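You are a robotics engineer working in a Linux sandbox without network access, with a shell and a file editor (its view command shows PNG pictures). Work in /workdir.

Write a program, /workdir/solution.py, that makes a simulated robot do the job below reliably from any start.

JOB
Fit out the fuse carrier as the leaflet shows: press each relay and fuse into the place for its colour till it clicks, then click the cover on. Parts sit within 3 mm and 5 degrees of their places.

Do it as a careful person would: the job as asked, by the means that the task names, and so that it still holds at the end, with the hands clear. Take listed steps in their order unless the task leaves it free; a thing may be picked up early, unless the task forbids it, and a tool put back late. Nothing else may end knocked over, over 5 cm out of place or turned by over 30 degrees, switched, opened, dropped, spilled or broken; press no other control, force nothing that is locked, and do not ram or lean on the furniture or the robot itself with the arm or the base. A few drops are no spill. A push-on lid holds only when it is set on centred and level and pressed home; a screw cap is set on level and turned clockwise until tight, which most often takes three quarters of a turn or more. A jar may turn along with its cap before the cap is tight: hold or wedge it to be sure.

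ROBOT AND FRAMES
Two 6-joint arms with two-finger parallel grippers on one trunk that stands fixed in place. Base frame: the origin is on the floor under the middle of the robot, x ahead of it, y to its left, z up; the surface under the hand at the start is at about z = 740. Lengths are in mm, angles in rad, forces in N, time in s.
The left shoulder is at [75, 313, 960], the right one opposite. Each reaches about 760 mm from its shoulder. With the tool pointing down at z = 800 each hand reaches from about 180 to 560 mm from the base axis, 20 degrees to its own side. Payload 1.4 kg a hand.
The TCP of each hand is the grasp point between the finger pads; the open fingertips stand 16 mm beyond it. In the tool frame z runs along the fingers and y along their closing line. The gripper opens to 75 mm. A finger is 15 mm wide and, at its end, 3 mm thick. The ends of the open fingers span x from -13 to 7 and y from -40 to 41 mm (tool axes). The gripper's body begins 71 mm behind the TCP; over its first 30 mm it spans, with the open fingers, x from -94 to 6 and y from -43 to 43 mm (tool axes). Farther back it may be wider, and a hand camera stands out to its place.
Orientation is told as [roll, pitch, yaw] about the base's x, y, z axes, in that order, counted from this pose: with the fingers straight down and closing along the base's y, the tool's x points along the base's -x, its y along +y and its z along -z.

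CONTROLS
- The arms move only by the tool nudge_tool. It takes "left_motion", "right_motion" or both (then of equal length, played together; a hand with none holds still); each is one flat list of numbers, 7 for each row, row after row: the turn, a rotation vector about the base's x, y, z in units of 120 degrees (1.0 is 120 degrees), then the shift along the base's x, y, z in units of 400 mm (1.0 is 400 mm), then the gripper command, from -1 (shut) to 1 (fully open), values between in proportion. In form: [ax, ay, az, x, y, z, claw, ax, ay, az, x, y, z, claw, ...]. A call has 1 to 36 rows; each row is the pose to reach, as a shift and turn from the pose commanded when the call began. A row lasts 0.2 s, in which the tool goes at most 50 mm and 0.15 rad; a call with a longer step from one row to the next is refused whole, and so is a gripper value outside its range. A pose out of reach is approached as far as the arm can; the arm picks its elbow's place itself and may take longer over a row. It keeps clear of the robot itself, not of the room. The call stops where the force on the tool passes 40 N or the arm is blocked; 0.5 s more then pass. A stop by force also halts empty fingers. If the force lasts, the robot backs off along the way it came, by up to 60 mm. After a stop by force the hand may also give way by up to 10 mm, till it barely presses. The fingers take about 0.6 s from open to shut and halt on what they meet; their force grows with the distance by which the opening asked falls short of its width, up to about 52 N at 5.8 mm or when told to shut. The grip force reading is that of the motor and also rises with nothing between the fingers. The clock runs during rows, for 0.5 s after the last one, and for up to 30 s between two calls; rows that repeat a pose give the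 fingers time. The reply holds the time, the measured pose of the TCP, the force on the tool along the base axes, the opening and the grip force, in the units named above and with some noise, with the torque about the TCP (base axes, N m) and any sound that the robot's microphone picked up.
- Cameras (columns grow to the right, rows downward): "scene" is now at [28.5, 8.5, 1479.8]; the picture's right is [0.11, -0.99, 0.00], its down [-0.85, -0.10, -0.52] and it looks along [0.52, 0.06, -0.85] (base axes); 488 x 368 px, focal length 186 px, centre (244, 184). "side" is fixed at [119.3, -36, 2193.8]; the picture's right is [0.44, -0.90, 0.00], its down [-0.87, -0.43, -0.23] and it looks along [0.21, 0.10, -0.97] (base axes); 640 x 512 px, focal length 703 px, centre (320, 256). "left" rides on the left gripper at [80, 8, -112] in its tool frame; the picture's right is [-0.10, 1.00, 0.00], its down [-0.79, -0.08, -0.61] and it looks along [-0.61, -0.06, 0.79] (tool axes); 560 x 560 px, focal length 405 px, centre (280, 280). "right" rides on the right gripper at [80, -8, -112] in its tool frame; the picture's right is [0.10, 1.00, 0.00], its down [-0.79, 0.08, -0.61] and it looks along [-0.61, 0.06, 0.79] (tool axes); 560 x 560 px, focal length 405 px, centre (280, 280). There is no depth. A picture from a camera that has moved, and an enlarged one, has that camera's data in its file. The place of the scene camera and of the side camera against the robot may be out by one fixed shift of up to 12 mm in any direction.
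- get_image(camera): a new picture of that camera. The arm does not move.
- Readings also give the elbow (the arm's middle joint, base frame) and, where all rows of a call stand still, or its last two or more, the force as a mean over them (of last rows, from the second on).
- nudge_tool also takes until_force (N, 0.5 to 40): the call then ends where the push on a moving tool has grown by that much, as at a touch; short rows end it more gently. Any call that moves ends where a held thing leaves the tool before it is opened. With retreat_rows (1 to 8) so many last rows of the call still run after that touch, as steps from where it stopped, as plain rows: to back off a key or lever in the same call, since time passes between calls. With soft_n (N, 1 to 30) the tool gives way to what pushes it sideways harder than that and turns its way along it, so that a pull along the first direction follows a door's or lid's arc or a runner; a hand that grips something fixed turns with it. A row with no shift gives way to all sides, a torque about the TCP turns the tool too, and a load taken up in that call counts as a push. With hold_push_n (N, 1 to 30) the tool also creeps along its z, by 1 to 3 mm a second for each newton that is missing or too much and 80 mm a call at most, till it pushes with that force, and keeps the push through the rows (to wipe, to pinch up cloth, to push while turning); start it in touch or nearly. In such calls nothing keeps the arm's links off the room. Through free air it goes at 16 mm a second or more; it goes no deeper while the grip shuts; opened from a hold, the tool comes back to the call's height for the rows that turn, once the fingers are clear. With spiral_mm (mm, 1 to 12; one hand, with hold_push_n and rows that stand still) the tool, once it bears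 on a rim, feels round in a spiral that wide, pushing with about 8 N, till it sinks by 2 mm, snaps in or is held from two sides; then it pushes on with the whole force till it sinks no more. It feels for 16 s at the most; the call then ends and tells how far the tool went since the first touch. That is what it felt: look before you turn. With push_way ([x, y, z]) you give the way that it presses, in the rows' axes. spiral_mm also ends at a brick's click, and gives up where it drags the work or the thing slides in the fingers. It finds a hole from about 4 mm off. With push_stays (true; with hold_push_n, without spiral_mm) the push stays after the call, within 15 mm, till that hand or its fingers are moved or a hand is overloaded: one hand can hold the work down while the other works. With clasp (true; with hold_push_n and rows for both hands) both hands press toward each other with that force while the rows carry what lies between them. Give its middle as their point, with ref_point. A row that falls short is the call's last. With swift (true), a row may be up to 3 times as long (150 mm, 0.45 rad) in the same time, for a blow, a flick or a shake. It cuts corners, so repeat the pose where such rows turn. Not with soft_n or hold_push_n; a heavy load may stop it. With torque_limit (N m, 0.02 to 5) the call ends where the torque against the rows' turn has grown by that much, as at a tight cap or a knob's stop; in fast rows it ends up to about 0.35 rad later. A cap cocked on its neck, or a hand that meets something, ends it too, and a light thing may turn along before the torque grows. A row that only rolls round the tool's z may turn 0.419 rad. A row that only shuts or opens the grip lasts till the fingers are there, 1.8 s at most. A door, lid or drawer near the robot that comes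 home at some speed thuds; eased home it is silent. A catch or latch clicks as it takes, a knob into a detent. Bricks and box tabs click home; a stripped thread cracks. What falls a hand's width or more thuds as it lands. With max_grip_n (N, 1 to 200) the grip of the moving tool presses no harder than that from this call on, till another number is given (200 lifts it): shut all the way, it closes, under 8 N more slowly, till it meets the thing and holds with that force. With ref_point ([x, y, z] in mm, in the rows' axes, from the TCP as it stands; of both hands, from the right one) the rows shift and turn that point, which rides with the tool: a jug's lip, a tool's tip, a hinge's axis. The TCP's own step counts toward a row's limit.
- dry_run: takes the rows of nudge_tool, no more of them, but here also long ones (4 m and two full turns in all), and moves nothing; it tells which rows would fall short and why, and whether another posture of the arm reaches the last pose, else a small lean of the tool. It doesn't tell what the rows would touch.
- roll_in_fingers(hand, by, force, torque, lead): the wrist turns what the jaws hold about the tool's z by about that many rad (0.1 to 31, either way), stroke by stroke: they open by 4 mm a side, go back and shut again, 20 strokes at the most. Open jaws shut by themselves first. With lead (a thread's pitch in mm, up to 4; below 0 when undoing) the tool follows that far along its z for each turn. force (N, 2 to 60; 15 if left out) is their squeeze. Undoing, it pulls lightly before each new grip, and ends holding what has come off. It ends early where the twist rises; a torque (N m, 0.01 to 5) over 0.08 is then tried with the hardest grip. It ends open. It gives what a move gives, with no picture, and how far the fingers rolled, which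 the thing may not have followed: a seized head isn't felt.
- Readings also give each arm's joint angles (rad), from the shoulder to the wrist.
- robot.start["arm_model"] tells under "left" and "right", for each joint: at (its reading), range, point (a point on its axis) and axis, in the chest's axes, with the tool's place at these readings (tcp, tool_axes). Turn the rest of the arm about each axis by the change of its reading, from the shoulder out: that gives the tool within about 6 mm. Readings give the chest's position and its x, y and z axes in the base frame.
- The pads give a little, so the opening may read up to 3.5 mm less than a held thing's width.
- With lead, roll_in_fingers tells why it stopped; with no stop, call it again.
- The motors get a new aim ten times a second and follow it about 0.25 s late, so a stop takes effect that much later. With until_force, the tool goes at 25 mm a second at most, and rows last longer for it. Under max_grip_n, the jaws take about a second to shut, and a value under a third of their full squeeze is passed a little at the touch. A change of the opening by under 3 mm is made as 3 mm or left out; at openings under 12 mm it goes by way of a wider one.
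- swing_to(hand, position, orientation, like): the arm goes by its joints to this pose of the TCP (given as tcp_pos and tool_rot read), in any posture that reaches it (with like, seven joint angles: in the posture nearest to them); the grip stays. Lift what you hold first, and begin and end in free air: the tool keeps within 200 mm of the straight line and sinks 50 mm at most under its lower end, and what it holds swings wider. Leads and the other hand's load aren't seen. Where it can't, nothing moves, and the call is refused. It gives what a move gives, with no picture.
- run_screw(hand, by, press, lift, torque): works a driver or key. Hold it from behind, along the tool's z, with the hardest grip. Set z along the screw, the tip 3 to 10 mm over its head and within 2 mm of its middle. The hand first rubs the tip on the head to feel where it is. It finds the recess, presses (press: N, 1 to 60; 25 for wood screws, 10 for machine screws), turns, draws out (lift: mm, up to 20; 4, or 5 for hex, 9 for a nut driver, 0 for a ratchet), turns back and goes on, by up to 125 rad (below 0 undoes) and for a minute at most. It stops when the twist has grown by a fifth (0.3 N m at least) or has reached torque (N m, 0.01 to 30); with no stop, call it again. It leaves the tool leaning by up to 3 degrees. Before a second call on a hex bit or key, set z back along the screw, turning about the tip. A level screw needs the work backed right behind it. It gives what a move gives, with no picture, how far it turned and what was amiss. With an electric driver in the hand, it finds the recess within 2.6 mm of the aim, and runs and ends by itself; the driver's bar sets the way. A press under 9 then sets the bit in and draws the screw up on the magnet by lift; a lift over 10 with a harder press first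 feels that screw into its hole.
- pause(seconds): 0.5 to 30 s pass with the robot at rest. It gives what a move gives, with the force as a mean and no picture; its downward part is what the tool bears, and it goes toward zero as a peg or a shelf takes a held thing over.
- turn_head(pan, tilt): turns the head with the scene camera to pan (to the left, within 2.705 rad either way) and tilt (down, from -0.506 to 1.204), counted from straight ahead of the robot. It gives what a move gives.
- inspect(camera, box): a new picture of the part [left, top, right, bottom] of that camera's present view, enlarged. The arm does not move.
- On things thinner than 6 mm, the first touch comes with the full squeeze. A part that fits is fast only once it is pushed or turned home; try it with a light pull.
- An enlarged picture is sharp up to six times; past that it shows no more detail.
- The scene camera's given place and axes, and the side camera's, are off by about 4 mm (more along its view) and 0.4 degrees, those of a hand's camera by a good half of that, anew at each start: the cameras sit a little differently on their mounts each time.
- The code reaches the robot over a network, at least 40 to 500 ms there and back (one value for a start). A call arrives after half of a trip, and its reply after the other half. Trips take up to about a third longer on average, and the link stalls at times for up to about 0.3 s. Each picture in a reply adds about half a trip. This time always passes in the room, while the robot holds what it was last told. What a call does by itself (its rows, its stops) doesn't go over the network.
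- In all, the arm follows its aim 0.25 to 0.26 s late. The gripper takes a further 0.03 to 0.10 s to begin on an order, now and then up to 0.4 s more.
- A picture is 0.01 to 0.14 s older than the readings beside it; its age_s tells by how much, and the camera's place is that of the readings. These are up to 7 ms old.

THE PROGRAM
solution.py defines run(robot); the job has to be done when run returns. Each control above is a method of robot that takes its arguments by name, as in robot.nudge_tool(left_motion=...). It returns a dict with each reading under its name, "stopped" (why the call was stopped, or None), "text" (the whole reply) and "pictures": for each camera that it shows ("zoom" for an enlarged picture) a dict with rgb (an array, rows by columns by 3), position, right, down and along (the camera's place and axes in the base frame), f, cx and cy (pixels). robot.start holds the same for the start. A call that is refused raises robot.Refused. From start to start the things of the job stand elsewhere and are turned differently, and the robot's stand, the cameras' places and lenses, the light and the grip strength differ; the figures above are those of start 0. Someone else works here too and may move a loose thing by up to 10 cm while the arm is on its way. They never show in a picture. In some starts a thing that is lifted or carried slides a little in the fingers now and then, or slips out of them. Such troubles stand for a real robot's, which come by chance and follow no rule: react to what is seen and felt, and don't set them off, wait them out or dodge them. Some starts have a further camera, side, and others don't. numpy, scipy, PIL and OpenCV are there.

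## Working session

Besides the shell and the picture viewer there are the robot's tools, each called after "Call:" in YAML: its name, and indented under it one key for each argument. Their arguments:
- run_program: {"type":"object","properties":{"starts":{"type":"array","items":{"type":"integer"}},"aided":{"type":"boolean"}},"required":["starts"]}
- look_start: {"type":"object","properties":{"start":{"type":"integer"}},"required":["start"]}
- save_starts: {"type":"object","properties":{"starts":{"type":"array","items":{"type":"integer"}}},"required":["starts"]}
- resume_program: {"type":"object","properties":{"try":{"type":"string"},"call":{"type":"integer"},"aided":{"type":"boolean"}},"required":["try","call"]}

Start 0 reads:
t: 0.0
left_tcp_pos: [238.6, 488.2, 967.9]
left_tool_rot: [0.012, 0.002, 0.002]
left_contact_force: [0.1, -0.7, 0.4]
left_ft_torque: [0.0, 0.02, -0.02]
left_width: 75.0
left_gripper_force: 0.0
left_joint angles: [-0.698, 0.068, 0.0, 1.803, 1.264, 1.581, -0.695]
left_elbow: [88.9, 324.3, 1222.9]
right_tcp_pos: [263.3, -71.9, 1010.9]
right_tool_rot: [-0.002, -0.003, 0.002]
right_contact_force: [0.0, -0.7, 0.2]
right_ft_torque: [0.01, 0.03, -0.02]
right_width: 75.0
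right_gripper_force: 0.1
right_joint angles: [0.747, 0.255, 0.0, 1.414, 1.471, 1.574, 0.745]
right_elbow: [122.9, -240.9, 1216.0]
chest position: [0.0, 0.1, 960.0]
chest axes: [[1.0, -0.0003, 0.0], [0.0003, 1.0, 0.0], [0.0, 0.0, 1.0]]
head pan, tilt: [0.113, 1.025]
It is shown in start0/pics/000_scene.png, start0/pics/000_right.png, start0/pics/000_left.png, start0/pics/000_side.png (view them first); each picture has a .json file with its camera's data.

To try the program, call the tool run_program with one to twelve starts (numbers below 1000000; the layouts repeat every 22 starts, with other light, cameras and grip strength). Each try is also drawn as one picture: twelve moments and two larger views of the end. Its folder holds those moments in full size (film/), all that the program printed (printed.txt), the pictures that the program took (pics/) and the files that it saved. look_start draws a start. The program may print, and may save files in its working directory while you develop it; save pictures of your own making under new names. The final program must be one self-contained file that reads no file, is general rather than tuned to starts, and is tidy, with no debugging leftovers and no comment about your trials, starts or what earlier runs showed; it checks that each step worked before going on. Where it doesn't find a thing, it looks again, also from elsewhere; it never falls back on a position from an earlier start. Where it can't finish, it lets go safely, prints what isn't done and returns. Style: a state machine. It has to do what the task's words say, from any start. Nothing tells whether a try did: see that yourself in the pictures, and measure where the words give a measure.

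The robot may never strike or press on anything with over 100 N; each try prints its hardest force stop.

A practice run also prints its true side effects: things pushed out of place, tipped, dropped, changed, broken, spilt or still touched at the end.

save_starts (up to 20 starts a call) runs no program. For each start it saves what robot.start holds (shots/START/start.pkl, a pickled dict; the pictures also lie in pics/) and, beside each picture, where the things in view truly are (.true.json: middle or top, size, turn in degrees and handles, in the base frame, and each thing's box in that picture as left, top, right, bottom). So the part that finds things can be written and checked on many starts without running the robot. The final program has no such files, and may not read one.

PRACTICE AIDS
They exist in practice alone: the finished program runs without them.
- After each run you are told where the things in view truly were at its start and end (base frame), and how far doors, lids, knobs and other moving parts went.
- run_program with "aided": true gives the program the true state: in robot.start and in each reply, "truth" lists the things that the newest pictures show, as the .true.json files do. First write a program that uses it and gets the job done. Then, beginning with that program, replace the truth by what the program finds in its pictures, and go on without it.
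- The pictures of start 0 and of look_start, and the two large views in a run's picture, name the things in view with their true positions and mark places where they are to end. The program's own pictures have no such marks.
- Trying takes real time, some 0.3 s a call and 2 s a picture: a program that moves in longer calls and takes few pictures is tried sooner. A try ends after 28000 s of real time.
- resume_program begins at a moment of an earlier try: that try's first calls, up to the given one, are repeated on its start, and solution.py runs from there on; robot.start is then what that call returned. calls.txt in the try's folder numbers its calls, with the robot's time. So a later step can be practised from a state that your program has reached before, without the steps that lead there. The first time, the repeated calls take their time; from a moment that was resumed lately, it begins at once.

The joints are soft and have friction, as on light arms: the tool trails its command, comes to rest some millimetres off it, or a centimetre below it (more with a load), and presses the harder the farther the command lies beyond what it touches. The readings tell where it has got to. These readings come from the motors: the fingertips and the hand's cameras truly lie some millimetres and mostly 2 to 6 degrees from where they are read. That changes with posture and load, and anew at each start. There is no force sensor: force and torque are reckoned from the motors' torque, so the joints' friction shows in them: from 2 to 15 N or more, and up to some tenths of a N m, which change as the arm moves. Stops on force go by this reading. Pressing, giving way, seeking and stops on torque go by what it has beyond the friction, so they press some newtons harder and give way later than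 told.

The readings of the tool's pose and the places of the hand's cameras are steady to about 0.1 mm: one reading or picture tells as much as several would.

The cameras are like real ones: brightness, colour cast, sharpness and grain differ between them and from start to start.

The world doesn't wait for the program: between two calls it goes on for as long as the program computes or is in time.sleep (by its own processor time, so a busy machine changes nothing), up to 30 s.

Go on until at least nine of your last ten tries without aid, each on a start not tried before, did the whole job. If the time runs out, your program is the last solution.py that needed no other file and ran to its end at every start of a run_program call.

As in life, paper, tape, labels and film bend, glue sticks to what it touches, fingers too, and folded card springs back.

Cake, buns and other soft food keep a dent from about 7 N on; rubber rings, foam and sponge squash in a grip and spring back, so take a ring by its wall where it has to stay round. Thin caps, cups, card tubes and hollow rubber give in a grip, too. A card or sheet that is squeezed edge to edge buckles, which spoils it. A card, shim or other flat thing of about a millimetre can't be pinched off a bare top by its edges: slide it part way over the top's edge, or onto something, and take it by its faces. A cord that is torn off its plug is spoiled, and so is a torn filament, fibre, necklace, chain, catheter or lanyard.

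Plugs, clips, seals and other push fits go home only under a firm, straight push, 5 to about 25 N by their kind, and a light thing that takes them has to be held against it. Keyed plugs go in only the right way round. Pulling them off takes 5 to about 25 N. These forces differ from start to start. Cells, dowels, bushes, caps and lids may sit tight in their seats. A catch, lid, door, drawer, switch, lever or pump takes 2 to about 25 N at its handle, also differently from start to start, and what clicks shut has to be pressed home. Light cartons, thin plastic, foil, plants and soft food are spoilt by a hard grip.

```bash
cd /workdir; ls -laR . | head -50; for f in start0/pics/*.json; do echo $f; cat $f; echo; done; nproc; free -g; python3 -V
```

```text
.:
total 16
drwxr-xr-x  4 agent agent 4096 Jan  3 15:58 .
drwxr-xr-x 22 root  root  4096 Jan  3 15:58 ..
drwxr-xr-x  2 agent agent 4096 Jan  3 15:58 pics
drwxr-xr-x  3 agent agent 4096 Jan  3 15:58 start0

./pics:
total 8
drwxr-xr-x 2 agent agent 4096 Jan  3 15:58 .
drwxr-xr-x 4 agent agent 4096 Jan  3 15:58 ..

./start0:
total 12
drwxr-xr-x 3 agent agent 4096 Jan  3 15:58 .
drwxr-xr-x 4 agent agent 4096 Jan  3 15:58 ..
drwxr-xr-x 2 agent agent 4096 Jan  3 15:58 pics

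./start0/pics:
total 1576
drwxr-xr-x 2 agent agent   4096 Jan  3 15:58 .
drwxr-xr-x 3 agent agent   4096 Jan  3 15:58 ..
-rw-r--r-- 1 agent agent    196 Jan  1  1970 000_left.json
-rw-r--r-- 1 agent agent 382524 Jan  1  1970 000_left.png
-rw-r--r-- 1 agent agent    197 Jan  1  1970 000_right.json
-rw-r--r-- 1 agent agent 466318 Jan  1  1970 000_right.png
-rw-r--r-- 1 agent agent    191 Jan  1  1970 000_scene.json
-rw-r--r-- 1 agent agent 314692 Jan  1  1970 000_scene.png
-rw-r--r-- 1 agent agent    196 Jan  1  1970 000_side.json
-rw-r--r-- 1 agent agent 419295 Jan  1  1970 000_side.png
start0/pics/000_left.json
{"position": [159.2, 495.0, 1080.1], "right": [0.0973, 0.9952, 0.0122], "down": [0.7875, -0.0845, 0.6104], "along": [0.6085, -0.0498, -0.792], "f": 404.8, "cx": 280.0, "cy": 280.0, "age_s": 0.031}
start0/pics/000_right.json
{"position": [182.4, -79.7, 1122.1], "right": [-0.0983, 0.9952, -0.0015], "down": [0.7842, 0.0784, 0.6154], "along": [0.6126, 0.0594, -0.7882], "f": 404.8, "cx": 280.0, "cy": 280.0, "age_s": 0.047}
start0/pics/000_scene.json
{"position": [28.5, 8.5, 1479.8], "right": [0.1136, -0.9935, 0.0], "down": [-0.8485, -0.097, -0.5202], "along": [0.5168, 0.0591, -0.854], "f": 185.6, "cx": 244.0, "cy": 184.0, "age_s": 0.038}
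start0/pics/000_side.json
{"position": [119.3, -36.0, 2193.8], "right": [0.4386, -0.8987, 0.0], "down": [-0.8745, -0.4268, -0.2304], "along": [0.2071, 0.1011, -0.9731], "f": 703.4, "cx": 320.0, "cy": 256.0, "age_s": 0.042}
2
               total        used        free      shared  buff/cache   available
Mem:               3           0           3           0           0           3
Swap:              0           0           0
Python 3.13.15
```

View /workdir/start0/pics/000_scene.png

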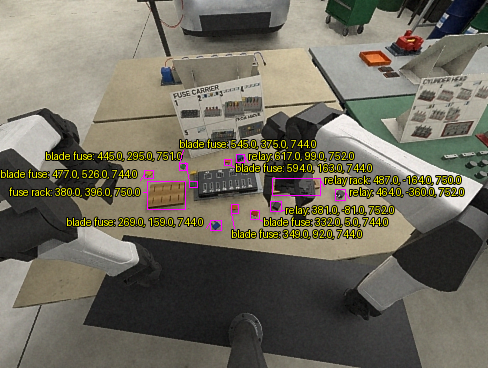

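View /workdir/start0/pics/000_right.png

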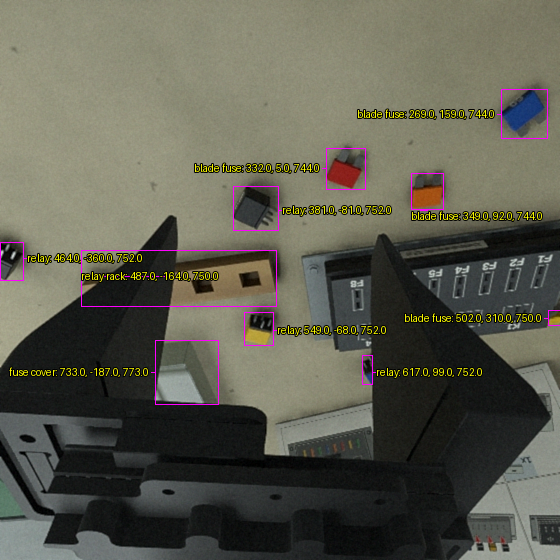

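View /workdir/start0/pics/000_left.png

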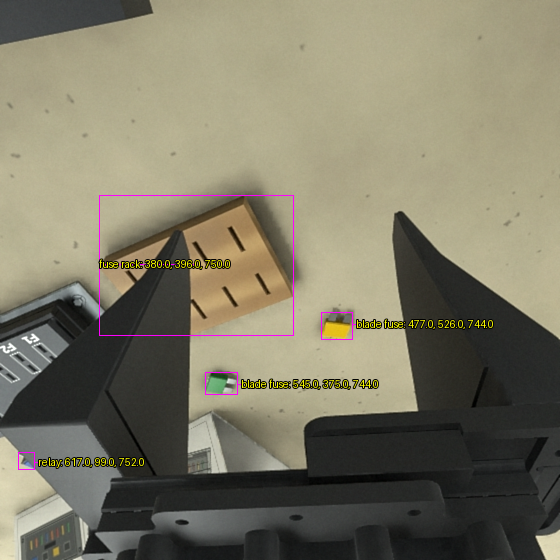

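View /workdir/start0/pics/000_side.png

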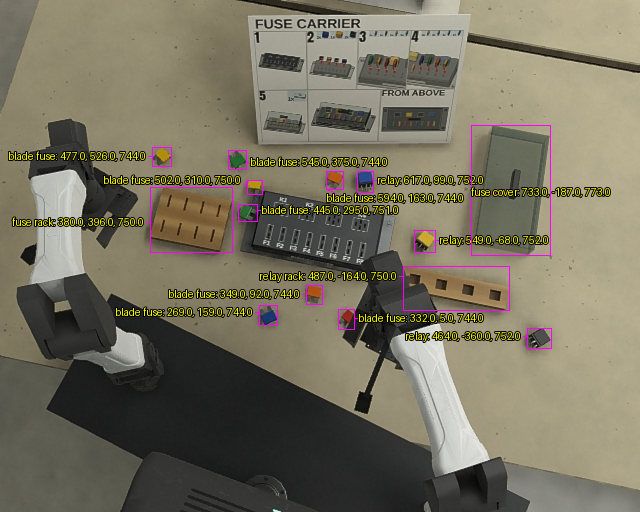

